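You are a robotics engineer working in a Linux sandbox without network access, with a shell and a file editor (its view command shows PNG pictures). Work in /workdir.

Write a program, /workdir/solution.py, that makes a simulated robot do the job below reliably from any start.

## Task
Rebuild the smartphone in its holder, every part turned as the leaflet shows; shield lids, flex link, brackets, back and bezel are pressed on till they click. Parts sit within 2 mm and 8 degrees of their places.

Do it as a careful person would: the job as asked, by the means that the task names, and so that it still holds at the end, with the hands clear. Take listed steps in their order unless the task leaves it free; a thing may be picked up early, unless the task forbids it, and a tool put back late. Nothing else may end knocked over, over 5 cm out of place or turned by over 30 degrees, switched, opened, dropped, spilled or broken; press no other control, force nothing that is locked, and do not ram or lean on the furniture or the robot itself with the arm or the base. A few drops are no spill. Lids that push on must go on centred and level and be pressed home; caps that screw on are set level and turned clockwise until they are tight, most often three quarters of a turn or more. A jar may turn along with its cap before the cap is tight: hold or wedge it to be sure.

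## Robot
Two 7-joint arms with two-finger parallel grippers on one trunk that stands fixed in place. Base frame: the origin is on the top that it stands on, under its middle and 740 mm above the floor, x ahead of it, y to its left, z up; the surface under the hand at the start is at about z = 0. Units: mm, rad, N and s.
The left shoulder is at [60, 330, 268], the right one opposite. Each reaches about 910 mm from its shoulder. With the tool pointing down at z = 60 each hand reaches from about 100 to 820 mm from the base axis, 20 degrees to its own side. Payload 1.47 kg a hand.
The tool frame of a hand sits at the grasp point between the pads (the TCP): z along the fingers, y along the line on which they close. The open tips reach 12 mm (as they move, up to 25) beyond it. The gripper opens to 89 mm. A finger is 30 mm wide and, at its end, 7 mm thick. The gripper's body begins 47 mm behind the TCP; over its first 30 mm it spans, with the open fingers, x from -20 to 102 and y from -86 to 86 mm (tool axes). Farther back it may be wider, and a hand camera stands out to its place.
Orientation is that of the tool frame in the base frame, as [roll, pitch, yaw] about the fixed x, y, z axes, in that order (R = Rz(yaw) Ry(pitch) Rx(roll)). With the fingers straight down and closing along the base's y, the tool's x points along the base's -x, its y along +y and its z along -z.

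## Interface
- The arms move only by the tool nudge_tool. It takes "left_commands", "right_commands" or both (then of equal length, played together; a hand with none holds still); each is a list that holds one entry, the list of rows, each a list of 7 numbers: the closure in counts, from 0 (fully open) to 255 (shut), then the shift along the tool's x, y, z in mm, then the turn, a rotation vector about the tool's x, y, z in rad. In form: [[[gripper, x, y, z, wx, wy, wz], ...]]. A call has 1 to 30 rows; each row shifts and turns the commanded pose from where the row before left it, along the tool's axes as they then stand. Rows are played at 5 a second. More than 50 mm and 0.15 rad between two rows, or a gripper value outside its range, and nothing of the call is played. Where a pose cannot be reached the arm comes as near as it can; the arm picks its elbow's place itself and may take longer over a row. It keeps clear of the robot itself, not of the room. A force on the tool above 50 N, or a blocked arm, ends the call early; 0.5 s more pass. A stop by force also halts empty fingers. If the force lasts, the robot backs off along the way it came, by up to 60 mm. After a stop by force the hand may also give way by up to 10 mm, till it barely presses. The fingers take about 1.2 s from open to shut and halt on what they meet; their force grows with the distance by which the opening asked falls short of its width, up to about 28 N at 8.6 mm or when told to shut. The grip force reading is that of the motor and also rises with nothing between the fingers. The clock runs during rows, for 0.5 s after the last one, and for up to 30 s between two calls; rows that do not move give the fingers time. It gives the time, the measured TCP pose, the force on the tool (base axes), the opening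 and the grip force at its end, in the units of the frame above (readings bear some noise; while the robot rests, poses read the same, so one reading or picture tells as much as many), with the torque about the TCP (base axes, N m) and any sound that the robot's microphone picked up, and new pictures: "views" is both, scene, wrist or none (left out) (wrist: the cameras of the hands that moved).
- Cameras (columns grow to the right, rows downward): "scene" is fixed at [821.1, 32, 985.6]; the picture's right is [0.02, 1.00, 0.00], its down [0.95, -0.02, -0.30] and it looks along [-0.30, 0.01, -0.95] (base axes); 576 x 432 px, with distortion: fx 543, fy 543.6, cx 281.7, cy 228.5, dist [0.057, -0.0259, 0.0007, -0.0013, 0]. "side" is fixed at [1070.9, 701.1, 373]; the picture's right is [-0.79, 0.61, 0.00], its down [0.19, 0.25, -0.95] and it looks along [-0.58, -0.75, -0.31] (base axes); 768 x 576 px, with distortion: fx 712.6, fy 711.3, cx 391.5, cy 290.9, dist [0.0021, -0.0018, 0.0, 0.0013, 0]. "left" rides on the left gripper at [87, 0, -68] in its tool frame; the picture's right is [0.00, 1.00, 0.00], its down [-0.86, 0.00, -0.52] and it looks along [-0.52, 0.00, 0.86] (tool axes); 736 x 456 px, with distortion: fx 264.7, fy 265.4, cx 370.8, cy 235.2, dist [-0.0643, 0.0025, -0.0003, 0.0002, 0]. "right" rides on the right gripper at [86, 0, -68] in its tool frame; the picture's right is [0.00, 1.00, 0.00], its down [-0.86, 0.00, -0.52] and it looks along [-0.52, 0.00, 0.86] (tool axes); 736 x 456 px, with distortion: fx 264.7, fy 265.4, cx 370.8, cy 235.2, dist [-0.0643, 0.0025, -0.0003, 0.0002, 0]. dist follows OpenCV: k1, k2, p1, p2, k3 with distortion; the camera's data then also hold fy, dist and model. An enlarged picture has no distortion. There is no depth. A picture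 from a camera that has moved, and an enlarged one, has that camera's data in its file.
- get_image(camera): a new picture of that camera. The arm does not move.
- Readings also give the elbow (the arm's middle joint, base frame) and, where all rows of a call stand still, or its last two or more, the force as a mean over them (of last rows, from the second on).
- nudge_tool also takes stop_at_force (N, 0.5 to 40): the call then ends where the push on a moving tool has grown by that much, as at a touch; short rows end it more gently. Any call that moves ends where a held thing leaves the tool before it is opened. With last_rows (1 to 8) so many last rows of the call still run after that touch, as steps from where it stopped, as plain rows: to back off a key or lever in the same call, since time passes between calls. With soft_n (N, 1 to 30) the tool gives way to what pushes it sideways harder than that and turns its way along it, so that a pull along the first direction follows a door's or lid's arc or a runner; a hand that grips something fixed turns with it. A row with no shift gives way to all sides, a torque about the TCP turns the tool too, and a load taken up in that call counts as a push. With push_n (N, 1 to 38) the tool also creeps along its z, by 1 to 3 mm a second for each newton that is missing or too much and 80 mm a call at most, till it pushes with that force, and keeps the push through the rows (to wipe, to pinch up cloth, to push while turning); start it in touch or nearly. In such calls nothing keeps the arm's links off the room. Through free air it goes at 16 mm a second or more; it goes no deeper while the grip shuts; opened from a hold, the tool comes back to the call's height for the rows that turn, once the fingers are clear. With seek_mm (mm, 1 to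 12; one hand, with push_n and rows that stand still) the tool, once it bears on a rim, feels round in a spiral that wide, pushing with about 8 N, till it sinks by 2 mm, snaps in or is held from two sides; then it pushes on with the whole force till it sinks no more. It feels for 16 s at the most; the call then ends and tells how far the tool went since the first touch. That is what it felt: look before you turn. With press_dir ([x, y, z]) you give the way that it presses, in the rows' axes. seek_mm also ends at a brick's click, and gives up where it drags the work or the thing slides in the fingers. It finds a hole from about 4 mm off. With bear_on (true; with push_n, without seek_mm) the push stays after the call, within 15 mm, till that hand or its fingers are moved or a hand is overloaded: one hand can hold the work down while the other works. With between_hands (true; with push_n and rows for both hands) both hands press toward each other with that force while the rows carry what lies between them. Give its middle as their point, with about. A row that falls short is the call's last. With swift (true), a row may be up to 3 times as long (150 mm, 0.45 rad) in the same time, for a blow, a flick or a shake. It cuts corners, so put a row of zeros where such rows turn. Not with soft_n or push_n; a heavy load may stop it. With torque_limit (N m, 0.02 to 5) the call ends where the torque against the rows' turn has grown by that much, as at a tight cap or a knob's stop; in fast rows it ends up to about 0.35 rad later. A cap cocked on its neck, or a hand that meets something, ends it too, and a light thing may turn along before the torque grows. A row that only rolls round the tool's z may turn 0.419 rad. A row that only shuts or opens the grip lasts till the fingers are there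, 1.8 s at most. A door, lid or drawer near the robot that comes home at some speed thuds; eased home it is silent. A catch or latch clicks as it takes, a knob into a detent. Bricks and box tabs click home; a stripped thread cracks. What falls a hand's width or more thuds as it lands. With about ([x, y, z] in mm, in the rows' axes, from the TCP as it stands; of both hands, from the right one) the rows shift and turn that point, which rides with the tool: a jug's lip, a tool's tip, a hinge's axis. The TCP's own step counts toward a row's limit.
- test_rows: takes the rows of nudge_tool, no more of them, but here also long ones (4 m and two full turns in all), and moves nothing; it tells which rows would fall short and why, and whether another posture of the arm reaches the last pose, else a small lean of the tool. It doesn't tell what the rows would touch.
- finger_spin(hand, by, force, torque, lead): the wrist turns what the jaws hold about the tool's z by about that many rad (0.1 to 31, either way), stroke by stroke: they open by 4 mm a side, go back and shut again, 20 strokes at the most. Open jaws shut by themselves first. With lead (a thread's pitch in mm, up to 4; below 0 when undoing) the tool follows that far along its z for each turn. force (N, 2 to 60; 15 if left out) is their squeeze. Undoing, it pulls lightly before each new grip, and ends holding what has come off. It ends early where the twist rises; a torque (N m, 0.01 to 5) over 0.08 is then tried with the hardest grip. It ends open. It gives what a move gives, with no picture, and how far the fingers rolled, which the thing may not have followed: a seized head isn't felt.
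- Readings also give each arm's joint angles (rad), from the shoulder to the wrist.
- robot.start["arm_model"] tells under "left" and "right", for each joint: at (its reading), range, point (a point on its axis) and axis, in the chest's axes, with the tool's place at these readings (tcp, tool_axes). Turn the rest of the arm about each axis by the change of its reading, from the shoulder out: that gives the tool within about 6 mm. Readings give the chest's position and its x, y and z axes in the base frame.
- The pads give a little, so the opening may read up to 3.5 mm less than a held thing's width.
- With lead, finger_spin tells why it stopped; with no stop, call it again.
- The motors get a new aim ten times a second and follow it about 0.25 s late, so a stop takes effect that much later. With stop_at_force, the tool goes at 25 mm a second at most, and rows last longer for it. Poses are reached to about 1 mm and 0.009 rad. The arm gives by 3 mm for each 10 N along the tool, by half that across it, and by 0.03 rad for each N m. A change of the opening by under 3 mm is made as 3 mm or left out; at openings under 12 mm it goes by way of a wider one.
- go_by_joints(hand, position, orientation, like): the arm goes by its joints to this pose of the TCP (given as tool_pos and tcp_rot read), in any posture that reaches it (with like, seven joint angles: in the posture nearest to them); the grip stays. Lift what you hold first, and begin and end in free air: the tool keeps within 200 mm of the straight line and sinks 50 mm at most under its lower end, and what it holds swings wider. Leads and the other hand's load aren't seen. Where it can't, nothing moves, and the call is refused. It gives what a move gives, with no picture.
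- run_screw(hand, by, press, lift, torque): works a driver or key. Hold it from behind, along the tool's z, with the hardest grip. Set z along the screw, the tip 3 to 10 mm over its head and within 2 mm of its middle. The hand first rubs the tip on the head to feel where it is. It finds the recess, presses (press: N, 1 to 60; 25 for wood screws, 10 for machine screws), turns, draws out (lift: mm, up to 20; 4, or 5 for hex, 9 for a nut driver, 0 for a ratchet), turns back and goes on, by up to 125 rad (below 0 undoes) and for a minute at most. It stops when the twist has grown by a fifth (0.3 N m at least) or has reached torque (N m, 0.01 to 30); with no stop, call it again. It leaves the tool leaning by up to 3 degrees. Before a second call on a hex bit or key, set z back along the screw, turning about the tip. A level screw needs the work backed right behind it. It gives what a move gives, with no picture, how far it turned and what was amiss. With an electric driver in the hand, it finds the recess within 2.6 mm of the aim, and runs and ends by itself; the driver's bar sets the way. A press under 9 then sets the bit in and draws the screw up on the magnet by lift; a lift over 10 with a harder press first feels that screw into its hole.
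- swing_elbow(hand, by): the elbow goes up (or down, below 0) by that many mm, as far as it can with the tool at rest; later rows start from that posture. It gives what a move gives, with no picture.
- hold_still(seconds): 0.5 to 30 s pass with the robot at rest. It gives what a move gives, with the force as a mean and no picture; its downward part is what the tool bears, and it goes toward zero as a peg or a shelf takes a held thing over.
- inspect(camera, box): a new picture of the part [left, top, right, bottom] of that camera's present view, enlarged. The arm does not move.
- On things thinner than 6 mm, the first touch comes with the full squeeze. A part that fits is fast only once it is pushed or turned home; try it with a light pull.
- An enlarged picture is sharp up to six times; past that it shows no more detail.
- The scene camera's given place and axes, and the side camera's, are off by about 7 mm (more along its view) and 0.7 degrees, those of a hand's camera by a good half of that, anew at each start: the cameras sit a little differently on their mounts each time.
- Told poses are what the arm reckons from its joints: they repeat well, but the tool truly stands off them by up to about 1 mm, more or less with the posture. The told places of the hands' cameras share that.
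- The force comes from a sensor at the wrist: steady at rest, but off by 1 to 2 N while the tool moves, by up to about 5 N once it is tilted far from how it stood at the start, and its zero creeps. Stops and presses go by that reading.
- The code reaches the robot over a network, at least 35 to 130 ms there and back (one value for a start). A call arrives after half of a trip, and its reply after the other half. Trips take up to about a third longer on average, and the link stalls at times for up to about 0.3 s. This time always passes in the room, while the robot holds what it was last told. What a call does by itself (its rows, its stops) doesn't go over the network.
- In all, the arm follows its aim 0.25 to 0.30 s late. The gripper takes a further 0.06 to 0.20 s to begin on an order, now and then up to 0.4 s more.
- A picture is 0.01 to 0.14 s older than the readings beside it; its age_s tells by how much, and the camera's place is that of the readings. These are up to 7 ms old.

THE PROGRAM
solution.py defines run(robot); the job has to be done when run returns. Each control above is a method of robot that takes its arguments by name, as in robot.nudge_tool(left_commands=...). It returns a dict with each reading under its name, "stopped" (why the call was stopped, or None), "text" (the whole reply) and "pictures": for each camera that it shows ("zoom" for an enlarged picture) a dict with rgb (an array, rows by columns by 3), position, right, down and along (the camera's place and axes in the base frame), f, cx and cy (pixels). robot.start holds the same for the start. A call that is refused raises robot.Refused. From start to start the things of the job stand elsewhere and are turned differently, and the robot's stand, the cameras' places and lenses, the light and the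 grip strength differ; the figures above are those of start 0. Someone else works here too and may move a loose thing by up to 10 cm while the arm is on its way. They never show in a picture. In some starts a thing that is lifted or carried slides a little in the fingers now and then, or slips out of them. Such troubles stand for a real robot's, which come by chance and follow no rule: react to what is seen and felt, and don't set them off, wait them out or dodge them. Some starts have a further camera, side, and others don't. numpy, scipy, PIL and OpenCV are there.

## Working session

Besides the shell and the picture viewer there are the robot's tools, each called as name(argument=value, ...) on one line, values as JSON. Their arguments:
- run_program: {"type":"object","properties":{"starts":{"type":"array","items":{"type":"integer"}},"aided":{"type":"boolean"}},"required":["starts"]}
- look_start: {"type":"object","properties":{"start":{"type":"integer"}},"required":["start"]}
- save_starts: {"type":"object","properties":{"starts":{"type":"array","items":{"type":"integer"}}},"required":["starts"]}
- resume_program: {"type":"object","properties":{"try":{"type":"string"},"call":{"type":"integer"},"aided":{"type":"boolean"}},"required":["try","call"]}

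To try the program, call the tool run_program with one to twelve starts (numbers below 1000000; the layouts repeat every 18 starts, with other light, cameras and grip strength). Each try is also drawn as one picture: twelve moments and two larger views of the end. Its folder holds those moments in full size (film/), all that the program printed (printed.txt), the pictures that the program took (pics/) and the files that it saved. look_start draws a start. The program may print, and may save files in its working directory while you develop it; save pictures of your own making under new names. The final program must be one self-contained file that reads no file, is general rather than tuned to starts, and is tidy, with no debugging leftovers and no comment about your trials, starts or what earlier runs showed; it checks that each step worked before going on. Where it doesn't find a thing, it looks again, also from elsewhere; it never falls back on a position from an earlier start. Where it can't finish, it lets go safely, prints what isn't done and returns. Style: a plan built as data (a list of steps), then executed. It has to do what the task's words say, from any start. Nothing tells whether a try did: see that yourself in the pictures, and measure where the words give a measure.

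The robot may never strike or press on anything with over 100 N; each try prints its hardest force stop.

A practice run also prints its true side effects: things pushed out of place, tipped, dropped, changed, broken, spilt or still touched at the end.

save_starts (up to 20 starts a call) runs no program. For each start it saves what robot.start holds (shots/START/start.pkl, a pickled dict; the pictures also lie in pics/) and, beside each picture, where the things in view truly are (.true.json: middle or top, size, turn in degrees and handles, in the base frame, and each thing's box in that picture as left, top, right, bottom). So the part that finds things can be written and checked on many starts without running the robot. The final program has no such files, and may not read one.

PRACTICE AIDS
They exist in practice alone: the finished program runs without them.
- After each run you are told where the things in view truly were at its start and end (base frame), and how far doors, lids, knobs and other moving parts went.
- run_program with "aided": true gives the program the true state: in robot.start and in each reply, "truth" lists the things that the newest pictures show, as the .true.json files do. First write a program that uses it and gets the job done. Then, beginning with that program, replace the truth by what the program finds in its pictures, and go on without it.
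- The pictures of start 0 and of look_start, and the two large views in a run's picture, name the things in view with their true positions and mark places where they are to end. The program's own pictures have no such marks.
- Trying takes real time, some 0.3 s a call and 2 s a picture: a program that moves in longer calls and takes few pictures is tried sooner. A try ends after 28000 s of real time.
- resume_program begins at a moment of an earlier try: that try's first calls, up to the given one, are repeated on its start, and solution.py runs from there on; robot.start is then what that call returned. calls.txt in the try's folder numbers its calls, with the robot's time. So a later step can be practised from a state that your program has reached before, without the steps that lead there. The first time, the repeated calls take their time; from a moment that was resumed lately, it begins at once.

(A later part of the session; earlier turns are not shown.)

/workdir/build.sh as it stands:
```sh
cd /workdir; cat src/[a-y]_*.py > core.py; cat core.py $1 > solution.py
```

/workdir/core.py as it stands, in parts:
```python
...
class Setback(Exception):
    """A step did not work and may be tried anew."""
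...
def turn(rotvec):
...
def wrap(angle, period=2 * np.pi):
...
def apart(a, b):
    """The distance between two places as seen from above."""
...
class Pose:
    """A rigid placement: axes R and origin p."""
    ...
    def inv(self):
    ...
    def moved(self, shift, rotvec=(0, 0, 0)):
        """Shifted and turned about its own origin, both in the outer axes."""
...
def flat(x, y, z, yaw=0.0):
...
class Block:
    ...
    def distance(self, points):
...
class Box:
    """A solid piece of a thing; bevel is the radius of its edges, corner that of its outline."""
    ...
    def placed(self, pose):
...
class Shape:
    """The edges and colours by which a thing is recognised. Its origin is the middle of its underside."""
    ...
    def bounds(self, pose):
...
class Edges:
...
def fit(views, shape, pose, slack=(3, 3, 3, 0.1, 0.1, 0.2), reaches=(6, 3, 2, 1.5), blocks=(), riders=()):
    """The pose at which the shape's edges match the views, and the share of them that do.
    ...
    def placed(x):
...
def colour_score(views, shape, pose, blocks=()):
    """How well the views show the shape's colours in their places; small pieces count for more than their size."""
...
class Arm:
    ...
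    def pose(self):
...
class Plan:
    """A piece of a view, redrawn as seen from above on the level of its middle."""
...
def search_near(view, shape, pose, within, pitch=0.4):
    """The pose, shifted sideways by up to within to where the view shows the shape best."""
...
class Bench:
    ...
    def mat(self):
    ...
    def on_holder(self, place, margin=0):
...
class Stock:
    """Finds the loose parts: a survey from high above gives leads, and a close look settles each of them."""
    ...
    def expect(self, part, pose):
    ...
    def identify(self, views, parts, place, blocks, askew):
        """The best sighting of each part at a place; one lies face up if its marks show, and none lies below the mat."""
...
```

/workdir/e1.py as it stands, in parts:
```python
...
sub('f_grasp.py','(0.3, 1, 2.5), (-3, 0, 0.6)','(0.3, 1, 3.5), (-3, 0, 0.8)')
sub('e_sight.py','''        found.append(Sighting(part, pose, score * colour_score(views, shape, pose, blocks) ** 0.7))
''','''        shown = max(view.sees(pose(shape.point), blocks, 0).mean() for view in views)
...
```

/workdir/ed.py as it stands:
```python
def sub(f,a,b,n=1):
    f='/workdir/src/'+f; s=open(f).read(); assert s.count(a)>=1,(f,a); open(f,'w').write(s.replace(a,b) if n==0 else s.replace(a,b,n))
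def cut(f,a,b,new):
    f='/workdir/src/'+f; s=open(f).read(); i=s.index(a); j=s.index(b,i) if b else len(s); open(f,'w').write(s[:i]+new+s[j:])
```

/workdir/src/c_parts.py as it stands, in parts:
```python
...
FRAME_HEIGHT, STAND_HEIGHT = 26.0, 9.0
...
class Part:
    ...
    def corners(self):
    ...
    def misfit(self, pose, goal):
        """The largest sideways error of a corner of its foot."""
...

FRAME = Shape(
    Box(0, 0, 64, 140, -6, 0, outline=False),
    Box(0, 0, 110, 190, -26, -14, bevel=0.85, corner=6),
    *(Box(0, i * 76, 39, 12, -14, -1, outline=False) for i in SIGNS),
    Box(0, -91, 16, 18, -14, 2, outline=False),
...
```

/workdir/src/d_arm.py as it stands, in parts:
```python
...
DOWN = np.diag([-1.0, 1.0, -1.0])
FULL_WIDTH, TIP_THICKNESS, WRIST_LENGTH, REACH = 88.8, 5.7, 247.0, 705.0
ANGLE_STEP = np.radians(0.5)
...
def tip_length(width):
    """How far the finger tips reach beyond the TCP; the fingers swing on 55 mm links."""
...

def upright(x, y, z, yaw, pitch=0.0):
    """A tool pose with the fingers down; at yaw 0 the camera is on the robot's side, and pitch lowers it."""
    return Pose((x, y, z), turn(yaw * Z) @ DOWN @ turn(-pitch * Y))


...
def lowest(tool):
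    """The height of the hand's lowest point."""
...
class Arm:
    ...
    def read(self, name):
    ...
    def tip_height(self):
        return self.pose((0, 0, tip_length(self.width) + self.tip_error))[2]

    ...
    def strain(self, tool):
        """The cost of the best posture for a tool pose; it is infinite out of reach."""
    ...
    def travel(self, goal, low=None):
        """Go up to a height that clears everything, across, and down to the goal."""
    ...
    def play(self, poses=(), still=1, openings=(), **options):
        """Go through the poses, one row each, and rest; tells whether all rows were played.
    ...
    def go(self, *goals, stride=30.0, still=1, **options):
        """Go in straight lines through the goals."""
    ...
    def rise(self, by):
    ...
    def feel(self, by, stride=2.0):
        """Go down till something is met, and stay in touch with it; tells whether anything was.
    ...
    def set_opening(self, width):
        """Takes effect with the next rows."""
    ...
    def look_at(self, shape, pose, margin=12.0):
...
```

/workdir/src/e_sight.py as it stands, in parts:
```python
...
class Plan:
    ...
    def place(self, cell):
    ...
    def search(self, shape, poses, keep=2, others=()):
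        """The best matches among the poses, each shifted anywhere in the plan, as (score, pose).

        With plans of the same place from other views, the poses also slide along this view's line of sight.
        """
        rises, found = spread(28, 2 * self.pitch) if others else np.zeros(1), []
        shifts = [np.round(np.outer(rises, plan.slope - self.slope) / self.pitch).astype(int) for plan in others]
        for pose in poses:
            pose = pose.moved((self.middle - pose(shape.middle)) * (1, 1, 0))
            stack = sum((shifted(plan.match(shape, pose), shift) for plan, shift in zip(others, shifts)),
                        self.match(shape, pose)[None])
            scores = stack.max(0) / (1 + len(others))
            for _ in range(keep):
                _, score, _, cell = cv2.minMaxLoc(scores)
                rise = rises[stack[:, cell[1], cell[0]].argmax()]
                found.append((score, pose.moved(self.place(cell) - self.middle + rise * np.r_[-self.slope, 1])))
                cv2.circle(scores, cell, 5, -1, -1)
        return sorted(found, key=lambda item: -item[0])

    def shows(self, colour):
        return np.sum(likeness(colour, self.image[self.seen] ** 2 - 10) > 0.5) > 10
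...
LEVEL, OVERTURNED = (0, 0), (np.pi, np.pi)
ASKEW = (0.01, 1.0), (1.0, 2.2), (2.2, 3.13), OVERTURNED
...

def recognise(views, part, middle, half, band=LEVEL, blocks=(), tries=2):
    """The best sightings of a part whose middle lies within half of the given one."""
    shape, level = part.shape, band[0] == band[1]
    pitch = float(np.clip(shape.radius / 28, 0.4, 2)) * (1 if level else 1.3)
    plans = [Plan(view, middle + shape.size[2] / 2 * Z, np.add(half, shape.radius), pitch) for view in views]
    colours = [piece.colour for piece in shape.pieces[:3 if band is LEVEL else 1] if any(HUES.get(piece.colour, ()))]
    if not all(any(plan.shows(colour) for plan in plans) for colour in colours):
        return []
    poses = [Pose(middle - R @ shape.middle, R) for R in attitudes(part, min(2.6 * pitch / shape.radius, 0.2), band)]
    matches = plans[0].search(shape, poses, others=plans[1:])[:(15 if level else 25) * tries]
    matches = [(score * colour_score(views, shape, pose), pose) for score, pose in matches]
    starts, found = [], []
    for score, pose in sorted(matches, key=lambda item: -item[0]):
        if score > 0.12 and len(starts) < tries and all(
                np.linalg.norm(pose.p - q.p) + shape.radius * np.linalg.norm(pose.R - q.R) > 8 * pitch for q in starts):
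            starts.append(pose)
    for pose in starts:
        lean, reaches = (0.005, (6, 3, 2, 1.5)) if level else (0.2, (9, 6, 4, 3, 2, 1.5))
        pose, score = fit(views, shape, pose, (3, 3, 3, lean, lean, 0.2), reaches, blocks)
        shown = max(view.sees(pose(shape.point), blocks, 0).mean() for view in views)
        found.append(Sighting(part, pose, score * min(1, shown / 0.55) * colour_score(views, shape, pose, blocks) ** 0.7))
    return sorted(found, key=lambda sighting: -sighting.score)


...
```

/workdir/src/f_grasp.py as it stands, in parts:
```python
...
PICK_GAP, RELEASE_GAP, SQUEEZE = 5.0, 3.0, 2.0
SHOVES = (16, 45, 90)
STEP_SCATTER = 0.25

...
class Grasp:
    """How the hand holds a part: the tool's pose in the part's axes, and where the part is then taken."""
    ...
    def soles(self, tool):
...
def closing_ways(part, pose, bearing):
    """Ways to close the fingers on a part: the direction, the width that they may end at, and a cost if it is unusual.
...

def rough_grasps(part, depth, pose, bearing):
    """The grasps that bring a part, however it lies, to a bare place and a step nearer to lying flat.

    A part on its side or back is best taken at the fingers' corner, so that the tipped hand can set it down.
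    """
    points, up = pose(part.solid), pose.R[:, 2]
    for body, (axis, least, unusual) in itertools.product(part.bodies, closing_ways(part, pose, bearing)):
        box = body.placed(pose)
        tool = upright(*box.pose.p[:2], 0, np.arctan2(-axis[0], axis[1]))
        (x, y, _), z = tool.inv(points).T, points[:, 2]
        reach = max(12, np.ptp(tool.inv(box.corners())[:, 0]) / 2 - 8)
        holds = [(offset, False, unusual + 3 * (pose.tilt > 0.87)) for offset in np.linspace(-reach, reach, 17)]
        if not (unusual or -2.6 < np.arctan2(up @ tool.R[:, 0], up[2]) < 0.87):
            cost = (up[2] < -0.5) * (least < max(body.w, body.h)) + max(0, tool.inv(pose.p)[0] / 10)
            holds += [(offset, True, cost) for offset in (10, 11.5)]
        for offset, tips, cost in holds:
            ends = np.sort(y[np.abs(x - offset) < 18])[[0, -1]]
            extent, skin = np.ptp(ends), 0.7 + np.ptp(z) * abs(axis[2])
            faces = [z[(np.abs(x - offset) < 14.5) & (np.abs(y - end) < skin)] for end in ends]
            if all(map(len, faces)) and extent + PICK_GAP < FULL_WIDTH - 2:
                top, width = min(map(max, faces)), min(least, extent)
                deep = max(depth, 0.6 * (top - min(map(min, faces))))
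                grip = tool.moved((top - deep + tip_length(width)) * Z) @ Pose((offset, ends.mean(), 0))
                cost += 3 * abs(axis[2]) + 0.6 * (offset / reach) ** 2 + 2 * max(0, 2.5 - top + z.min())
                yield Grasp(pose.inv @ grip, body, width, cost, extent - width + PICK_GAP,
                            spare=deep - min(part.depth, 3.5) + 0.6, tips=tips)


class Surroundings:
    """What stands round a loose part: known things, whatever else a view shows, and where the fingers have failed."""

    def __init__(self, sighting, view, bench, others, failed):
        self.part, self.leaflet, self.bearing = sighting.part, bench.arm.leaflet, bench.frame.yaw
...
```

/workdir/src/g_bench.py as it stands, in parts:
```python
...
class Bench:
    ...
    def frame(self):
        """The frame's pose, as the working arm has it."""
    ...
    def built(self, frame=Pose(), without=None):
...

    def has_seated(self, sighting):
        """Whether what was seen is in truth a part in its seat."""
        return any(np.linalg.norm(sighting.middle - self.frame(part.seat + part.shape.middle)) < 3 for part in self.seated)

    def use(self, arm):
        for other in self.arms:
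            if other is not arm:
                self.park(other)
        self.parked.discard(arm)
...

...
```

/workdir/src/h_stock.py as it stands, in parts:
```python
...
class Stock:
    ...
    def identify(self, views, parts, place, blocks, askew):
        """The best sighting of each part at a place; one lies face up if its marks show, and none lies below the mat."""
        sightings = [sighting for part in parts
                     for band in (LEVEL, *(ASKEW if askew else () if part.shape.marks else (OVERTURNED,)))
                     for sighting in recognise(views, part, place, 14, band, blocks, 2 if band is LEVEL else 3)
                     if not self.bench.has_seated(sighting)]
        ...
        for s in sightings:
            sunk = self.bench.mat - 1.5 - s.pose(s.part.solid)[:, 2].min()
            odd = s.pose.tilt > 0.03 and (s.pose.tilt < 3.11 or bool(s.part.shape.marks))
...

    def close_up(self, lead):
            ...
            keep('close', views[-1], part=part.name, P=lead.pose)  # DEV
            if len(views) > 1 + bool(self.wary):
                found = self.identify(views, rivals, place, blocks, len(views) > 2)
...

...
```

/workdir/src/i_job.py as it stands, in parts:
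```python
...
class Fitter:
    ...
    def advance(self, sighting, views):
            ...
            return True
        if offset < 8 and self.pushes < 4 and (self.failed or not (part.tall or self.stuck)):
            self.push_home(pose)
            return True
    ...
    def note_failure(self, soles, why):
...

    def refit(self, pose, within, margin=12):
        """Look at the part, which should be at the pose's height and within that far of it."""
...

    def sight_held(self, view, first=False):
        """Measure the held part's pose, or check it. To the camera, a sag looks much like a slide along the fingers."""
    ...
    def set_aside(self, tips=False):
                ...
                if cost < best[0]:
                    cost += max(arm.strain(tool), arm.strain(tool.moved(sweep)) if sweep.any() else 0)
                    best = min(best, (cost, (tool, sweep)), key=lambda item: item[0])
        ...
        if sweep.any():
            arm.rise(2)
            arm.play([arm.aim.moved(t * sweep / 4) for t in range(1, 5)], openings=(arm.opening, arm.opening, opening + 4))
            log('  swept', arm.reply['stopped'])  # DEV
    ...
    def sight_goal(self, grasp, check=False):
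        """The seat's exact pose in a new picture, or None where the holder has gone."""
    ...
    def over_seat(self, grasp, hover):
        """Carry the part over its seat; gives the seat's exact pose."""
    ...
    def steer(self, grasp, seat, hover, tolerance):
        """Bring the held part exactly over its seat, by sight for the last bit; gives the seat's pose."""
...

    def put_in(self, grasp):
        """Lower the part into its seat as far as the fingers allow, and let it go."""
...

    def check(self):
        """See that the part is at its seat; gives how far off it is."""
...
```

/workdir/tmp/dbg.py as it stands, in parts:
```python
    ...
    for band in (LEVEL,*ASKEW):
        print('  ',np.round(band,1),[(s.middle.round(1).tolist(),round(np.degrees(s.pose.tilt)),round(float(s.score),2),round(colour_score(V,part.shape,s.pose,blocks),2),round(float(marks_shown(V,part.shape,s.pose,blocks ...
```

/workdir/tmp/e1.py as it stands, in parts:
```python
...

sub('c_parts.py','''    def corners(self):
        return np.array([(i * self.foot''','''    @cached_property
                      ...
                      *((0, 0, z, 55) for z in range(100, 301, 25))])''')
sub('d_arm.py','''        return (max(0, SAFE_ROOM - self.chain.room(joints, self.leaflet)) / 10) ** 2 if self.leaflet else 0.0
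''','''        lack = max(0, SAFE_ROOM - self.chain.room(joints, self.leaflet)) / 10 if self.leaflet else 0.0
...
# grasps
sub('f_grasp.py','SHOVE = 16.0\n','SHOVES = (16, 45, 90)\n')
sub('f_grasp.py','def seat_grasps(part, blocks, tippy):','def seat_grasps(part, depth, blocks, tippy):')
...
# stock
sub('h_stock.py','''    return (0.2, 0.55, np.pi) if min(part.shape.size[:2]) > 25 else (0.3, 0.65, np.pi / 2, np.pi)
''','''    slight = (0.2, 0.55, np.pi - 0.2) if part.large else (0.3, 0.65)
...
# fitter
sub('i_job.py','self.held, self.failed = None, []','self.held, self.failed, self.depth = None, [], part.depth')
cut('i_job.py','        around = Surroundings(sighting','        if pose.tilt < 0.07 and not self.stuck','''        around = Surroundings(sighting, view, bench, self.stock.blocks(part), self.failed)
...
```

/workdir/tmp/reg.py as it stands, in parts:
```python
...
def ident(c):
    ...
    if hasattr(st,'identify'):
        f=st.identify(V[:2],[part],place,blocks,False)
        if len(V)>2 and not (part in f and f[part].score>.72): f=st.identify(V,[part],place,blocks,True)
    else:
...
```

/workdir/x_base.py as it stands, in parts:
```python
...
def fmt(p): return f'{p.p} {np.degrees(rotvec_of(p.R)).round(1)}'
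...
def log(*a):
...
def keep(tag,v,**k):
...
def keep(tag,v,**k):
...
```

View /workdir/tmp/a.png

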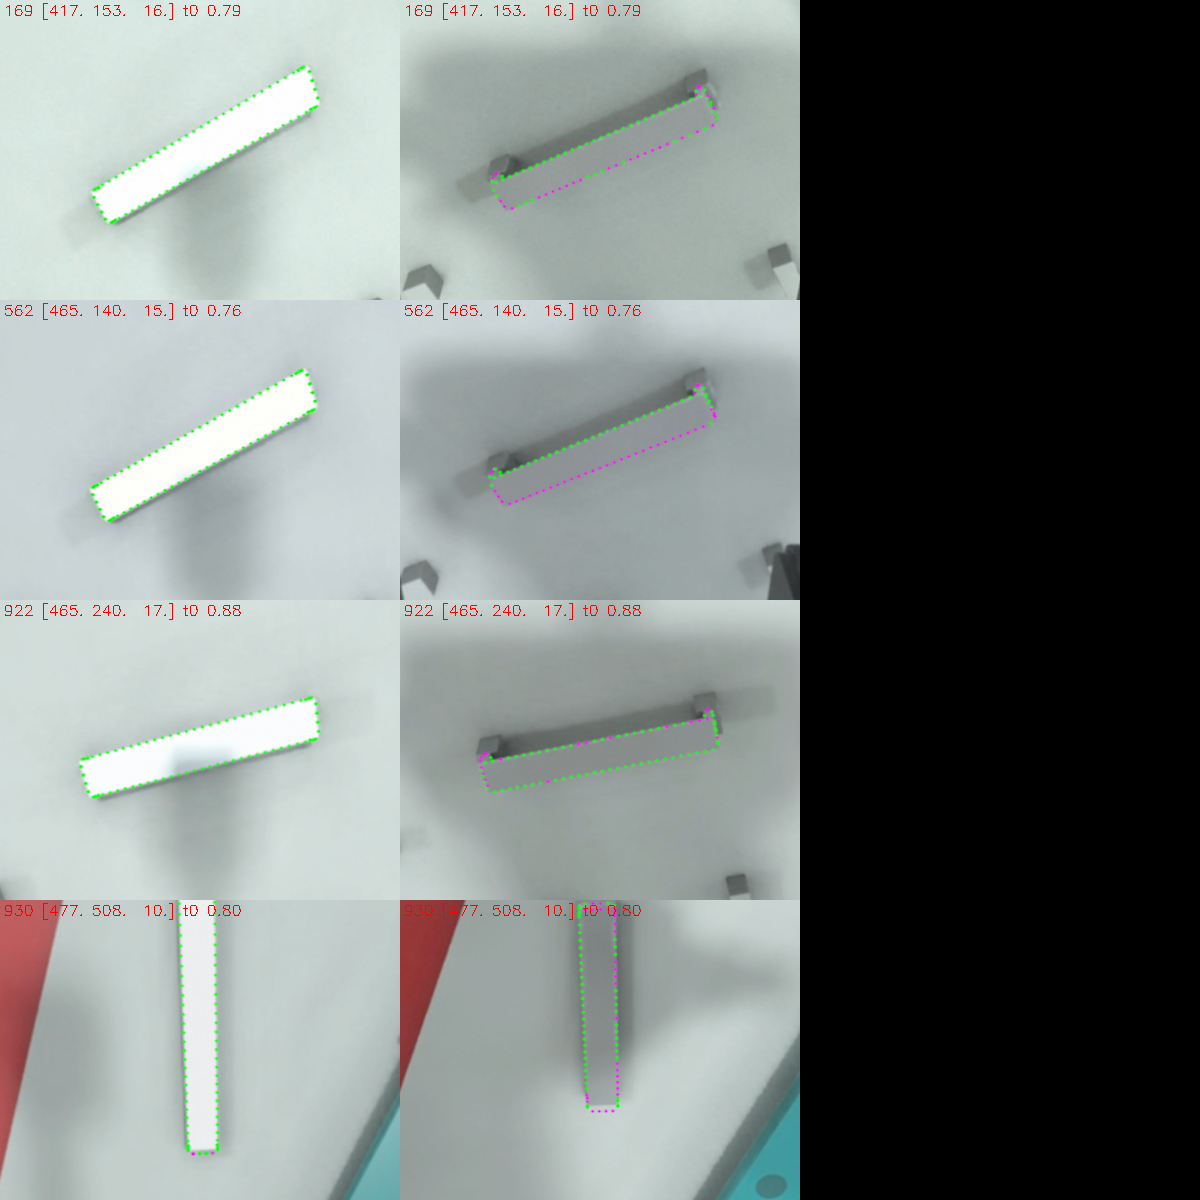

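```bash
cd /workdir && cat > tmp/e.py <<'E'
from ed import *
cut('e_sight.py','            scores = stack.max(0) / (1 + len(others))','        return sorted(found, key=lambda item: -item[0])\n\n    def shows','''            for _ in range(keep):
                level, row, column = np.unravel_index(stack.argmax(), stack.shape)
                shift = self.place(np.array([column, row])) - self.middle + rises[level] * np.r_[-self.slope, 1]
                found.append((stack[level, row, column] / (1 + len(others)), pose.moved(shift)))
                stack[tuple(slice(max(0, i - n), i + n + 1) for i, n in ((level, 1), (row, 4), (column, 4)))] = -1
''')
sub('e_sight.py','''    matches = plans[0].search(shape, poses, others=plans[1:])[:(15 if level else 25) * tries]
    matches = [(score * colour_score(views, shape, pose), pose) for score, pose in matches]
''','''    matches = [(score, pose) for score, pose in plans[0].search(shape, poses, 1 + len(views), plans[1:])
               if pose(part.solid)[:, 2].min() > floor - 3 * pitch]
    matches = [(score * colour_score(views, shape, pose), pose) for score, pose in matches[:(15 if level else 25) * tries]]
''')
sub('e_sight.py','def recognise(views, part, middle, half, band=LEVEL, blocks=(), tries=2):','def recognise(views, part, middle, half, band=LEVEL, blocks=(), tries=2, floor=-np.inf):')
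sub('e_sight.py','np.linalg.norm(pose.R - q.R) > 8 * pitch','np.linalg.norm(pose.R - q.R) > 6 * pitch')
sub('h_stock.py','for sighting in recognise(views, part, place, 14, band, blocks, 2 if band is LEVEL else 3)','for sighting in recognise(views, part, place, 14, band, blocks, 3, floor)')
sub('h_stock.py','''        sightings = [sighting for part in parts
                     for band in (LEVEL, *(ASKEW if askew else () if part.shape.marks else (OVERTURNED,)))
''','''        floor = self.floor(place)
        sightings = [sighting for part in parts for band in (LEVEL, *ASKEW * askew)
''')
sub('h_stock.py','sunk = self.bench.mat - 1.5 - s.pose','sunk = floor - 1.5 - s.pose')
sub('h_stock.py','floor = self.floor(place)','floor = self.bench.mat * self.bench.on_holder(place, 40)')
sub('h_stock.py','if len(views) > 1 + bool(self.wary):','if len(views) > 1 + bool(self.wary or not part.shape.marks):')
sub('h_stock.py','''one lies face up if its marks show, and none lies below the mat.''','''one lies face up if its marks show, and none lies below the table.''')
E
PYTHONPATH=$PYTHONPATH:. python tmp/e.py;  sh build.sh x_base.py; export PYTHONPATH=$PYTHONPATH:. OMP_NUM_THREADS=1 OPENBLAS_NUM_THREADS=1; sed -i 's/recognise(V,part,place,14,band,blocks,3)/recognise(V,part,place,14,band,blocks,3,b.mat)/' tmp/dbg.py; python tmp/dbg.py 169 562 922 590 195 204
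```

```text
169 silver bracket [417.17 153.55  15.88] 2 None
   [0 0] [([417.1, 153.2, 16.0], 0, 0.79, 0.94, 1.0), ([417.1, 153.2, 16.0], 0, 0.79, 0.94, 1.0), ([417.2, 151.9, 7.0], 0, 0.33, 0.87, 1.0)]
   [0. 1.] [([416.9, 153.2, 16.2], 5, 0.81, 0.94, 1.0), ([416.9, 153.2, 16.2], 4, 0.8, 0.94, 1.0), ([417.4, 151.7, 7.4], 3, 0.35, 0.87, 1.0)]
   [1.  2.2] [([418.6, 151.8, 12.0], 92, 0.53, 0.87, 1.0), ([417.0, 153.2, 15.0], 120, 0.48, 0.95, 1.0), ([419.5, 149.6, 13.7], 92, 0.33, 0.87, 1.0)]
   [2.2 3.1] [([417.2, 153.0, 20.5], 176, 0.64, 0.95, 1.0), ([417.2, 153.8, 11.3], 174, 0.36, 0.88, 1.0), ([416.6, 151.7, 14.6], 135, 0.3, 0.89, 1.0)]
   [3.1 3.1] [([417.1, 153.0, 20.3], 180, 0.66, 0.95, 1.0), ([417.5, 151.9, 4.1], 180, 0.39, 0.85, 1.0), ([417.1, 152.6, 3.6], 180, 0.28, 0.84, 1.0)]
562 silver bracket [465.13 140.05  16.68] 2 None
   [0 0] [([465.2, 140.0, 15.2], 0, 0.76, 0.96, 1.0), ([465.2, 140.7, 3.7], 0, 0.26, 0.91, 1.0), ([465.2, 140.2, 3.2], 0, 0.22, 0.91, 1.0)]
   [0. 1.] [([465.0, 140.0, 15.6], 7, 0.75, 0.96, 1.0), ([467.4, 139.2, 4.1], 36, 0.46, 0.87, 1.0), ([465.3, 139.2, 10.9], 11, 0.4, 0.93, 1.0)]
   [1.  2.2] [([466.9, 138.8, 10.7], 87, 0.46, 0.89, 1.0), ([472.6, 137.7, 13.9], 87, 0.4, 0.9, 1.0), ([467.6, 138.7, 13.1], 93, 0.36, 0.91, 1.0)]
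   [2.2 3.1] [([465.3, 139.7, 19.7], 176, 0.61, 0.96, 1.0), ([464.9, 140.8, 6.0], 154, 0.37, 0.88, 1.0), ([463.7, 140.0, 15.1], 144, 0.36, 0.95, 1.0)]
   [3.1 3.1] [([465.2, 139.7, 19.6], 180, 0.61, 0.96, 1.0), ([465.2, 140.6, 7.4], 180, 0.25, 0.9, 1.0), ([465.2, 140.6, 6.6], 180, 0.22, 0.89, 1.0)]
922 silver bracket [464.94 239.63  15.57] 2 None
   [0 0] [([465.2, 240.0, 16.6], 0, 0.89, 0.97, 1.0), ([465.2, 240.0, 16.6], 0, 0.89, 0.97, 1.0), ([465.5, 239.5, 6.7], 0, 0.37, 0.89, 1.0)]
   [0. 1.] [([465.0, 240.0, 16.4], 5, 0.87, 0.96, 1.0), ([465.0, 240.0, 16.4], 5, 0.87, 0.96, 1.0), ([465.0, 240.0, 16.4], 6, 0.86, 0.96, 1.0)]
   [1.  2.2] [([472.5, 238.6, 14.4], 89, 0.48, 0.82, 1.0), ([467.5, 239.8, 13.2], 89, 0.45, 0.87, 1.0), ([467.5, 238.3, 13.4], 91, 0.38, 0.85, 1.0)]
   [2.2 3.1] [([465.4, 239.9, 20.8], 175, 0.71, 0.97, 1.0), ([465.4, 239.8, 20.8], 175, 0.7, 0.97, 1.0), ([464.8, 238.6, 8.5], 151, 0.46, 0.82, 1.0)]
   [3.1 3.1] [([465.2, 239.9, 20.6], 180, 0.7, 0.97, 1.0), ([465.2, 239.8, 20.6], 180, 0.7, 0.97, 1.0), ([465.6, 239.4, 7.3], 180, 0.29, 0.84, 1.0)]
590 silver bracket [465.44 239.91  15.26] 2 None
   [0 0] [([465.2, 239.7, 16.5], 0, 0.81, 0.91, 1.0), ([465.2, 239.7, 16.5], 0, 0.81, 0.91, 1.0), ([465.5, 239.1, 5.8], 0, 0.24, 0.85, 1.0)]
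   [0. 1.] [([465.1, 239.7, 16.7], 4, 0.81, 0.91, 1.0), ([467.0, 237.7, 5.2], 30, 0.5, 0.85, 1.0), ([467.1, 238.1, 7.9], 53, 0.29, 0.81, 1.0)]
   [1.  2.2] [([468.0, 237.7, 14.4], 90, 0.5, 0.86, 1.0), ([464.8, 237.5, 4.8], 59, 0.39, 0.82, 1.0), ([465.8, 239.3, 7.3], 67, 0.37, 0.88, 1.0)]
   [2.2 3.1] [([464.8, 237.8, 8.9], 151, 0.47, 0.85, 1.0), ([466.2, 237.2, 4.0], 149, 0.32, 0.84, 1.0), ([465.8, 239.1, 5.9], 166, 0.28, 0.82, 1.0)]
   [3.1 3.1] [([465.2, 239.7, 20.9], 180, 0.65, 0.91, 1.0), ([465.2, 237.8, 10.6], 180, 0.38, 0.86, 1.0), ([465.6, 239.1, 7.5], 180, 0.33, 0.85, 1.0)]
195 earpiece [472.18  38.93   6.75] 3 [474.0, 38.0, 9.0]
   [0 0] [([474.8, 38.1, 18.9], 0, 0.23, 0.73, 0.22), ([474.7, 38.1, 18.8], 0, 0.21, 0.73, 0.24), ([474.2, 38.0, 18.0], 0, 0.16, 0.73, 0.2)]
   [0. 1.] [([472.4, 38.2, 9.3], 57, 0.4, 0.85, 0.33), ([475.6, 39.4, 21.2], 17, 0.21, 0.76, 0.28), ([472.8, 38.3, 16.4], 44, 0.2, 0.69, 0.2)]
   [1.  2.2] [([474.2, 38.1, 8.9], 90, 0.95, 0.97, 1.0), ([473.9, 38.0, 17.1], 92, 0.49, 0.97, 1.0), ([474.1, 38.0, 17.2], 89, 0.39, 0.97, 1.0)]
   [2.2 3.1] [([471.9, 38.2, 13.6], 151, 0.37, 0.97, 1.0), ([471.6, 38.3, 13.6], 156, 0.37, 0.97, 1.0), ([471.9, 38.3, 15.0], 135, 0.37, 0.96, 1.0)]
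   [3.1 3.1] [([471.9, 38.1, 15.1], 180, 0.35, 0.97, 1.0), ([471.9, 38.2, 15.0], 180, 0.34, 0.97, 1.0), ([474.8, 38.1, 19.8], 180, 0.34, 0.91, 1.0)]
204 earpiece [473.53  37.47   6.24] 3 [474.0, 38.0, 9.0]
   [0 0] [([474.1, 38.9, 19.0], 0, 0.24, 0.78, 0.28), ([473.8, 38.8, 18.4], 0, 0.22, 0.77, 0.32), ([475.2, 38.5, 12.2], 0, 0.2, 0.65, 0.31)]
   [0. 1.] [([474.8, 38.5, 12.6], 55, 0.31, 0.78, 0.26), ([474.3, 39.4, 19.5], 12, 0.26, 0.77, 0.32), ([472.9, 38.4, 12.0], 29, 0.21, 0.69, 0.29)]
   [1.  2.2] [([475.1, 38.4, 13.4], 117, 0.65, 0.91, 1.0), ([475.7, 38.6, 14.6], 117, 0.62, 0.91, 1.0), ([474.4, 37.9, 17.4], 91, 0.46, 0.97, 1.0)]
   [2.2 3.1] [([472.0, 38.6, 12.8], 142, 0.33, 0.97, 1.0), ([471.9, 38.5, 13.7], 158, 0.31, 0.97, 1.0), ([471.9, 38.4, 13.3], 156, 0.28, 0.97, 1.0)]
   [3.1 3.1] [([472.1, 38.2, 14.8], 180, 0.3, 0.97, 1.0), ([472.1, 38.2, 14.8], 180, 0.3, 0.97, 1.0), ([474.6, 38.7, 17.6], 180, 0.23, 0.94, 1.0)]
```

```bash
cd /workdir && pgrep -af reg.py; cat > rg.sh <<'E'
# regression of the recogniser in the background: rg.sh NAME
cd /workdir; mkdir -p tmp/c_$1; cp core.py lv.py dv.py dev.py tmp/c_$1/
export PYTHONPATH=tmp/c_$1:$PYTHONPATH OMP_NUM_THREADS=1 OPENBLAS_NUM_THREADS=1
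nohup sh -c "python tmp/reg.py $1_odd odd; python tmp/reg.py $1_flat flat 3" > tmp/rg1.log 2>&1 &
nohup sh -c "python tmp/reg.py $1_far far 3; python tmp/reg.py $1_none none" > tmp/rg2.log 2>&1 &
E
sed -i 's/f=st.identify(V\[:2\],\[part\],place,blocks,False)/f=st.identify(V[:2],[part],place,blocks,not part.shape.marks)/; s/if len(V)>2 and not (part in f and f\[part\].score>.72): f=st.identify/if len(V)>2 and not (part in f and f[part].score>.72 and part.shape.marks): f=st.identify/' tmp/reg.py; sh rg.sh n1
```

```text
(no output)
```

```bash
cd /workdir && grep -n "bezel" runs/040_start*/log.txt | grep -c . ; W=170 sh l.sh 040_start15 $(grep -n "== bezel" runs/040_start15/log.txt | head -1 | cut -d: -f1) 70; cat l.sh
```

```text
140
== bezel 1817.4
[280][281] close bezel [595.57 429.54 13.41] []
[282] close bezel [595.57 429.54 13.41] [('bezel', ([595.26, 429.64, 14.58]), 179, (0.66), 0.0)]
 choose left costs [0.52] 0.42 w 33.0 tool [ 0.05 10.19 -21.26] [ 0.3 -0.5 90. ] seat False lift 0.0 0.0 tips True
[283][284] refit [-0.16 -0.11 -0. ] 1.0
 touch True 0.68 [-0.3 -0.3 3.6]
 depth error 0.25
 shut 32.8 17.9 [ 0.3 -0.3 1. ]
 aside 8.51 [560.28 484.33 29.74] [101.1 -67.8 73. ] [-37.19 90.67 0. ]
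 jump cost 6.3 [([ 0.01, 0.52, -0.59, 1.79, 0.9 , 1.66, -1.47]), ([-0.06, 1.04, -0.9 , 1.71, 1.62, 2.03, -2.64])] [560.28 484.33 75.07]
 TEXT 1855.1 the left upper arm leant on something, up to 19 N
 TEXT 1856.6 the left upper arm leant on something, up to 24 N
 TEXT 1858.5 the left upper arm leant on something, up to 21 N
 down True [-0.18 0.47 -0.84] [-0.7 0.1 4. ] [-0.14 1.09 -0.77 1.66 1.59 1.95 -2.69]
 swept None
== bezel 1866.3
 jump cost 9.2 [([ 0.8 , 0.16, -1.2 , 2.09, 0.17, 1. , -0.13])] [504.82 495.11 186.81]
[285]comb [548.87 513.87 4.58] [(([541., 533., 5.]), 178, 0.98, 0.0), (([552., 536., 5.]), 99, 0.82, 0.0), (([541., 533., 5.]), 0, 0.4, (0.0)), (([541., 533., 5.]), 0, 0.
[286][287] close bezel [541.19 532.65 5.07] []
[288] close bezel [541.19 532.65 5.07] [('bezel', ([541.05, 532.49, 5.75]), 179, (0.83), 0.0)]
 choose left costs [0.62] 0.44 w 33.0 tool [ 0.16 9.81 -21.33] [-0.7 0.1 90. ] seat False lift 0.0 0.0 tips True
[289][290] refit [ 0.2 0.44 -0. ] 0.93
 touch True 0.55 [-0.1 -0.6 3.7]
 depth error -0.55
 TEXT 1904.5 stopped in row 1 (left hand): the force on the tool passed its limit at 50 N (the readings are from after the stop); the commanded pose is now the measured o
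 shut 31.3 0.1 [0.9 0.1 4.4]
SETBACK the fingers lost it
== bezel 1909.3
[291][292][293] close bezel [541.05 532.49 5.75] [('bezel', ([541.57, 533.07, 5.61]), 180, (0.8), (0.05))]
 choose left costs [0.61] 0.43 w 33.0 tool [ -0.07 9.9 -20.85] [-0.1 0.4 90. ] seat False lift 0.0 0.0 tips True
[294][295] refit [ 0.03 0.2 -0. ] 0.98
 touch True 0.5 [-1. 0.9 3.5]
 depth error -1.04
 shut 32.8 15.0 [-0.4 -0.3 3.9]
 TEXT 1940.8 stopped in row 3 (left hand): the held thing left the tool; the commanded pose is now the measured one
SETBACK the fingers lost it
== bezel 1944.6
[296][297][298] close bezel [541.57 533.07 5.61] [('bezel', ([538.75, 531.96, 5.76]), 179, (0.76), (0.1))]
 choose left costs [3.87] 1.46 w 17.0 tool [ 10. 0.35 -20.72] [ 0.9 -0. 0. ] seat False lift 0.0 0.0 tips True
[299][300] refit [ 0.01 0. -0. ] 0.93
 touch True 0.52 [-0.3 -1.4 3.5]
 depth error -1.97
 TEXT 1967.6 stopped in row 1 (left hand): the force on the tool passed its limit at 50 N (the readings are from after the stop); the commanded pose is now the measured o
 shut 14.5 0.0 [ 1.7 -0.5 4.4]
SETBACK the fingers lost it
== bezel 1972.5
[301][302][303] close bezel [538.75 531.96 5.76] [('bezel', ([535.19, 533.1 , 5.92]), 179, (0.89), (0.1))]
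 choose left costs [4.6, 6.16] 0.56 w 33.0 tool [ -0.05 11.16 -20.51] [-0.6 0.8 90. ] seat False lift 0.0 0.0 tips True
[304][305] refit [ 0.06 0.18 -0. ] 0.63
 touch True 0.11 [ 0.3 -2.4 3.3]
 depth error -1.01
 shut 31.3 1.1 [ 0. -1.1 6.7]
SETBACK the fingers lost it
== bezel 2010.1
[306][307][308] close bezel [535.19 533.1 5.92] [('bezel', ([536.09, 534.46, 5.61]), 179, (0.76), 0.15000000000000002)]
 choose left costs [6.17, 6.16] SHOVE [542.15 518.87 29.23] [176.9 33.2 0. ] [536.35 533.78 29.23]
[309] shoved [-5.75 14.83 -0.6 ] -0.47 None
== bezel 2042.2
[310][311] close bezel [531.2 547.04 5.61] []
[312] close bezel [531.2 547.04 5.61] [('bezel', ([531.07, 548.04, 6.65]), 177, (0.69), (0.0))]
 choose left costs [2.79] 0.72 w 33.0 tool [ 1.15 -11.88 -19.27] [ 1.7 -3.3 -89.9] seat False lift 0.0 0.0 tips True
[313][314] refit [-0.36 0.23 0. ] 0.9
 touch True 0.19 [ 0.4 -0.8 3. ]
 depth error -1.1
 shut 30.9 0.1 [ 0. -0.9 7.2]
SETBACK the fingers lost it
== bezel 2069.4
[315][316][317] close bezel [531.07 548.04 6.65] [('bezel', ([531.78, 547.41, 5.7 ]), 179, (0.66), (0.05))]
 choose left costs [4.27] 3.04 w 17.0 tool [ 1.37 -0.2 -20.86] [-0.5 0.3 0. ] seat False lift 0.0 0.0 tips False
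[318][319] refit [-0.01 0.3 -0. ] 0.95
# l.sh RUN FROM N
tail -n +$2 runs/$1/log.txt | sed -E 's/   frame \[[^]]*\] [-0-9.]+ [0-9.]+$//; s/ +/ /g; s/stopped \((left|right) hand\): the held thing left the tool.*/LEFT-TOOL/' | grep -v '^\s*\(\[[0-9]*\]\)*\s*$' | grep -v "${X:-zzzz}" | head -$3 | cut -c1-${W:-200}
```

```bash
cd /workdir && cat > tmp/e.py <<'E'
from ed import *
# --- frame's tray
sub('c_parts.py','''    Box(0, 0, 110, 190, -26, -14''','''    TRAY,
    Box(0, 0, 110, 190, -26, -14''')
sub('c_parts.py','FRAME = Shape(','TRAY = Box(0, 0, 68, 144, -7, -1.5, outline=False)\nFRAME = Shape(')
# --- tip level
sub('d_arm.py','''def upright(x, y, z''','''def tip_level(tool, width):
    """The height of the finger tips; where the hand is pitched, that of their lower corners."""
    return tool((0, 0, tip_length(width)))[2] - PAD_CORNER * max(0, abs(tool.R[2, 0]) - 0.02)


def upright(x, y, z''')
sub('d_arm.py','FULL_WIDTH, TIP_THICKNESS, WRIST_LENGTH, REACH = 88.8, 5.7, 247.0, 705.0','FULL_WIDTH, TIP_THICKNESS, PAD_CORNER, WRIST_LENGTH, REACH = 88.8, 5.7, 13.5, 247.0, 705.0')
sub('d_arm.py','return self.pose((0, 0, tip_length(self.width) + self.tip_error))[2]','return tip_level(self.pose, self.width) - self.tip_error')
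# --- rough grasps
cut('f_grasp.py','def rough_grasps(','class Surroundings','''def tipping_holds(part, body, x, overturned):
    """Offsets and pitches of the hand that let it tip a part over, which spans x along the fingers' width.

    A small part is taken at the fingers' far corner, so that the tipped hand can set it down. A long one is taken
    by its end with the hand pitched the other way, so that it can be stood up and beyond.
    """
    if overturned and np.ptp(x) > 29:
        return [(x.max() - body.corner - PAD_CORNER, BACK_PITCH)]
    return [] if overturned and part.large else [(10, 0), (11.5, 0)]


def rough_grasps(part, depth, pose, bearing):
    """The grasps that bring a part, however it lies, to a bare place and a step nearer to lying flat."""
    points, up = pose(part.solid), pose.R[:, 2]
    for body, (axis, least, unusual) in itertools.product(part.bodies, closing_ways(part, pose, bearing)):
        box = body.placed(pose)
        tool = upright(*box.pose.p[:2], 0, np.arctan2(-axis[0], axis[1]))
        (x, y, _), z = tool.inv(points).T, points[:, 2]
        reach = max(14.5, np.ptp(tool.inv(box.corners())[:, 0]) / 2 - 6)
        holds = [(share * reach, 0, False, unusual + 3 * (pose.tilt > 0.87) + share ** 2 + share ** 8)
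                 for share in np.linspace(-1, 1, 21)]
        if not (unusual or -2.6 < np.arctan2(up @ tool.R[:, 0], up[2]) < 0.87):
            holds += [(offset, pitch, True, 0.5 + (up[2] < -0.5 and not pitch and least < max(body.w, body.h)))
                      for offset, pitch in tipping_holds(part, body, x, up[2] < -0.5)
                      if tool.inv(pose.p)[0] < 10]
        for offset, pitch, tips, cost in holds:
            ends = np.sort(y[np.abs(x - offset) < 18])[[0, -1]]
            extent, skin = np.ptp(ends), 0.7 + np.ptp(z) * abs(axis[2])
            faces = [z[(np.abs(x - offset) < 14.5) & (np.abs(y - end) < skin)] for end in ends]
            if all(map(len, faces)) and extent + PICK_GAP < FULL_WIDTH - 2:
                top, width = min(map(max, faces)), min(least, extent)
                deep = max(depth, (0.9 if pitch else 0.6) * (top - min(map(min, faces))))
                corner = Pose((PAD_CORNER, 0, tip_length(width)))
                grip = tool.moved((top - deep + tip_length(width)) * Z) @ Pose((offset, ends.mean(), 0))
                grip = grip @ corner @ Pose(R=turn(-pitch * Y)) @ corner.inv
                cost += 3 * abs(axis[2]) + 2 * max(0, 2.5 - top + z.min())
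                yield Grasp(pose.inv @ grip, body, width, cost, extent - width + PICK_GAP,
                            spare=deep - min(part.depth, 3.5) + 0.6, tips=tips)


''')
sub('f_grasp.py','SHOVES = (16, 45, 90)','SHOVES = (16, 45, 90)\nBACK_PITCH = 0.4')
# --- false sightings inside seated parts
cut('g_bench.py','    def has_seated(self','    def use(self','''    def has_seated(self, sighting):
        """Whether what was seen is in truth a part in its seat."""
        place = self.frame.inv(sighting.middle)
        return any(np.linalg.norm(place - part.seat - part.shape.middle) < 3
                   or not part.shape.boxes[0].placed(Pose(part.seat)).distance(place) for part in self.seated)

''')
# --- the fitter
sub('i_job.py','''        if offset < 8 and self.pushes < 4 and (self.failed or not (part.tall or self.stuck)):
''','''        near = offset < 8 or (offset < 16 and pose.tilt < 0.5 and len(self.failed) > 1)
        if near and self.pushes < 4 and (self.failed or not (part.tall or self.stuck)):
''')
cut('i_job.py','    def refit(self','    def sight_held(','''    def refit(self, sighting, within):
        """Look again at the part, which should be at the sighting's height and within that far of it."""
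        bench, shape, pose = self.bench, self.part.shape, sighting.pose
        view = self.arm.look_at(shape, pose)
        blocks = bench.built(bench.frame) if bench.on_holder(pose.p, 30) else []
        starts = pose, search_near(view, shape, pose, within, max(0.4, shape.radius / 60))[1]
        seen, score = max((fit([view], shape, start, (1, 1, 0.02, 0.003, 0.003, 0.05), blocks=blocks) for start in starts),
                          key=lambda item: item[1] - 0.02 * apart(item[0].p, pose.p))
        keep('refit', view, part=self.part.name, P=seen)  # DEV
        log('  refit', seen.p - pose.p, round(score, 2))  # DEV
        if score * colour_score([view], shape, seen, blocks) ** 0.7 < min(0.35, 0.45 * sighting.score):
            raise Setback("it is no longer there")
        sighting.pose = seen

    def reach_round(self, sighting, grasp):
        """Bring the open fingers down beside the part, and correct the sighting's height by touch."""
        arm, bench, shape = self.arm, self.bench, self.part.shape
        arm.set_opening(min(FULL_WIDTH, grasp.width + grasp.gap))
        tool = sighting.pose @ grasp.tool
        bottom, top = np.sort(shape.bounds(sighting.pose).corners()[:, 2])[[0, -1]]
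        arm.travel(tool.moved(max(20, top - lowest(tool) + 15) * Z), tool)
        self.refit(sighting, 5)
        pose, tool = sighting.pose, sighting.pose @ grasp.tool
        arm.go(tool.moved((top + 8 - lowest(tool)) * Z))
        if bottom > bench.mat + 18 or (0.07 < pose.tilt < 3.07 and (self.part.large or bench.on_holder(pose.p, 5))):
            arm.feel(arm.tip_height - tip_level(tool, arm.width), stride=1)
        else:
            stand = STAND_HEIGHT * (abs(bottom - STAND_HEIGHT - bench.mat) < 2)
            touched = arm.feel(arm.tip_height - bottom + stand + 2)
            error = min((arm.tip_height + height - bottom for height in (0, stand)), key=abs)
            if touched and -3 < error < (1.3 if grasp.seat else 0):
                sighting.pose = pose.moved(error * Z)
            log('  touch', touched, round(error, 2), arm.read('force'))  # DEV
        wanted = tip_level(sighting.pose @ grasp.tool, arm.width)
        if arm.tip_height > max(wanted + grasp.spare + min(0.6, 0.15 * len(self.failed)), bottom + 1):
            log('  above wanted', round(arm.tip_height - wanted, 2))  # DEV
            self.note_failure(grasp.soles(arm.pose), "the fingers met something")
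        for step in range(3):
            if abs(wanted - arm.tip_height) < 0.5 or (not step and arm.tip_height > wanted):
                break
            arm.rise(np.round(wanted - arm.tip_height))
        log('  depth error', round(wanted - arm.tip_height, 2))  # DEV

    def draw_out(self, pose):
        """Pull the held part from under the rim of the tray that bears the frame."""
        points = self.bench.frame.inv(pose(self.part.solid))
        inset = np.array([TRAY.w, TRAY.h]) / 2 + 1.5 - np.abs(points[:, :2])
        under = (points[:, 2] < TRAY.z0 + 1) & np.all(inset > 0, axis=1)
        if under.any():
            k = inset[under].max(0).argmin()
            way = self.bench.frame.R[:, k] * np.sign(points[under, k].mean())
            self.arm.go(self.arm.aim.moved(inset[under, k].max() * way), stride=2, stop_at_force=5)

    def take(self, sighting, grasp):
        """Pick the part up, and note its pose in the tool's axes."""
        arm, part = self.arm, self.part
        self.stock.doubted.append(sighting.middle)
        self.reach_round(sighting, grasp)
        if grasp.seat:
            self.refit(sighting, 1.5)
        self.held, soles = arm.pose.inv @ sighting.pose, grasp.soles(arm.pose)
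        arm.grip(grasp.width - SQUEEZE)
        log('  shut', arm.width, arm.read('grip_force'), arm.read('force'))  # DEV
        if self.bench.on_holder(sighting.middle) and arm.width > grasp.width + grasp.gap - PICK_GAP + 1.5:
            arm.grip(grasp.width + grasp.gap)
            self.note_failure(soles, "the fingers caught something else")
        self.draw_out(sighting.pose)
        if not (arm.holding and arm.rise(10) and arm.holding):
            self.failed += [soles] * (self.depth > part.depth)
            self.depth = min(self.depth + 0.5, part.depth + 1)
            raise Setback("the fingers lost it")
        self.stock.take(sighting)
        self.failed, self.doubts, self.pushes = [], 0, 0
        if grasp.seat:
            if abs(arm.width - grasp.width) > 0.7:
                raise Setback("it sits askew in the fingers")
            grip = Pose((grasp.body.x, grasp.body.y, 0))
            squared = turn(-wrap(self.held.yaw, np.pi / 2) * Z) @ self.held.R
            self.held = Pose((self.held @ grip).p * (1, 0, 1), squared) @ grip.inv
            self.sight_held(arm.look_at(part.shape, arm.pose @ self.held), first=True)

''')
sub('i_job.py','cost += max(arm.strain(tool), arm.strain(tool.moved(sweep)) if sweep.any() else 0)','cost += 2.5 * max(arm.strain(tool), arm.strain(tool.moved(sweep)) if sweep.any() else 0)')
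sub('i_job.py','''            arm.rise(2)
            arm.play([arm.aim.moved(t * sweep''','''            arm.rise(3)
            arm.play([arm.aim.moved(t * sweep''')
cut('i_job.py','    def put_in(self','    def check(self','''    def lower(self, steps):
        """Sink by single millimetres till something is met, and ease off it again; gives the part's lowest pose."""
        arm, free = self.arm, self.arm.read("force")[2]
        for _ in range(steps):
            if arm.holding and arm.read("force")[2] - free < 1.5:
                arm.rise(-1)
        pose = arm.pose @ self.held
        log('     force', round(arm.read("force")[2] - free, 1))  # DEV
        for _ in range(2):
            if arm.read("force")[2] - free > 0.8:
                arm.rise(1)
        return pose

    def put_in(self, grasp):
        """Lower the part into its seat as far as the fingers allow, and let it go."""
        arm, part = self.arm, self.part
        clear = max(part.rim, grasp.lift)
        hover = grasp.floor if grasp.floor > clear else clear + 1.5
        seat = self.over_seat(grasp, hover)
        self.stock.expect(part, seat)
        for attempt in range(5):
            tolerance = 0.15 + 0.04 * attempt
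            seat = self.steer(grasp, seat, hover, tolerance)
            log('  steered', fmt(seat.inv @ arm.pose @ self.held))  # DEV
            if part.misfit(arm.pose @ self.held, seat) > 0.6 and arm.holding:
                continue
            pose = self.lower(int(np.clip(hover - grasp.floor + 0.5, 0, 7)))
            log('     down', (seat.inv @ pose).p, round(part.misfit(pose, seat), 2), 'eased', (seat.inv @ arm.pose @ self.held).p)  # DEV
            if (seat.inv @ pose).p[2] < part.rim - 0.9 or not arm.holding:
                break
            seat = self.sight_goal(grasp) or seat
            log('     seen', (seat.inv @ arm.pose @ self.held).p, round(part.misfit(arm.pose @ self.held, seat), 2))  # DEV
            if part.misfit(arm.pose @ self.held, seat) < tolerance + 0.15 or attempt == 4:
                break
            arm.rise(1)
        arm.grip(grasp.width + RELEASE_GAP)
        arm.rise(25)

''')
E
PYTHONPATH=$PYTHONPATH:. python tmp/e.py; ls -la tmp/reg_*; export PYTHONPATH=$PYTHONPATH:.; python tmp/regcmp.py old_far n1_far false,att,ok | tail -40
```

```text
-rw-r--r-- 1 agent agent  5742 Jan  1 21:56 tmp/reg_n1_far.pkl
-rw-r--r-- 1 agent agent  5735 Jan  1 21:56 tmp/reg_n1_odd.pkl
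-rw-r--r-- 1 agent agent 32286 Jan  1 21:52 tmp/reg_new_none.pkl
-rw-r--r-- 1 agent agent   935 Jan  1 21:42 tmp/reg_new_odd.pkl
-rw-r--r-- 1 agent agent     0 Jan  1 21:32 tmp/reg_old.log
-rw-r--r-- 1 agent agent 20500 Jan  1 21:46 tmp/reg_old_far.pkl
-rw-r--r-- 1 agent agent 26363 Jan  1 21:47 tmp/reg_old_flat.pkl
-rw-r--r-- 1 agent agent 42787 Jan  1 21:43 tmp/reg_old_none.pkl
-rw-r--r-- 1 agent agent 26191 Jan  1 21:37 tmp/reg_old_odd.pkl
35 039_start14 47 earpiece ([418.0, 150.0, 7.0], 180) | ok [418. 151.   6.] t179 0.73 | ok [418. 151.   6.] t180 0.72
213 040_start0 126 earpiece ([474.0, 38.0, 9.0], 90) | miss [ 399. -150.    7.] t178 0.35 | false [ 392. -151.   12.] t117 0.50
383 040_start11 156 earpiece ([398.0, 132.0, 10.0], 90) | false [465. 216.  16.] t178 0.51 | miss [465. 216.  16.] t180 0.48
413 040_start11 335 vibration un ([509.0, 177.0, 9.0], 90) | false [556.  92.  35.] t174 0.52 | miss [556.  92.  34.] t112 0.47
434 040_start11 429 vibration un ([509.0, 177.0, 9.0], 90) | miss [565.  90.  33.] t94 0.32 | false [556.  92.  36.] t159 0.51
Counter({('miss', 'miss'): 25, ('miss', 'false'): 2, ('false', 'miss'): 2, ('ok', 'ok'): 1}) cpu 1.3 4.3
```

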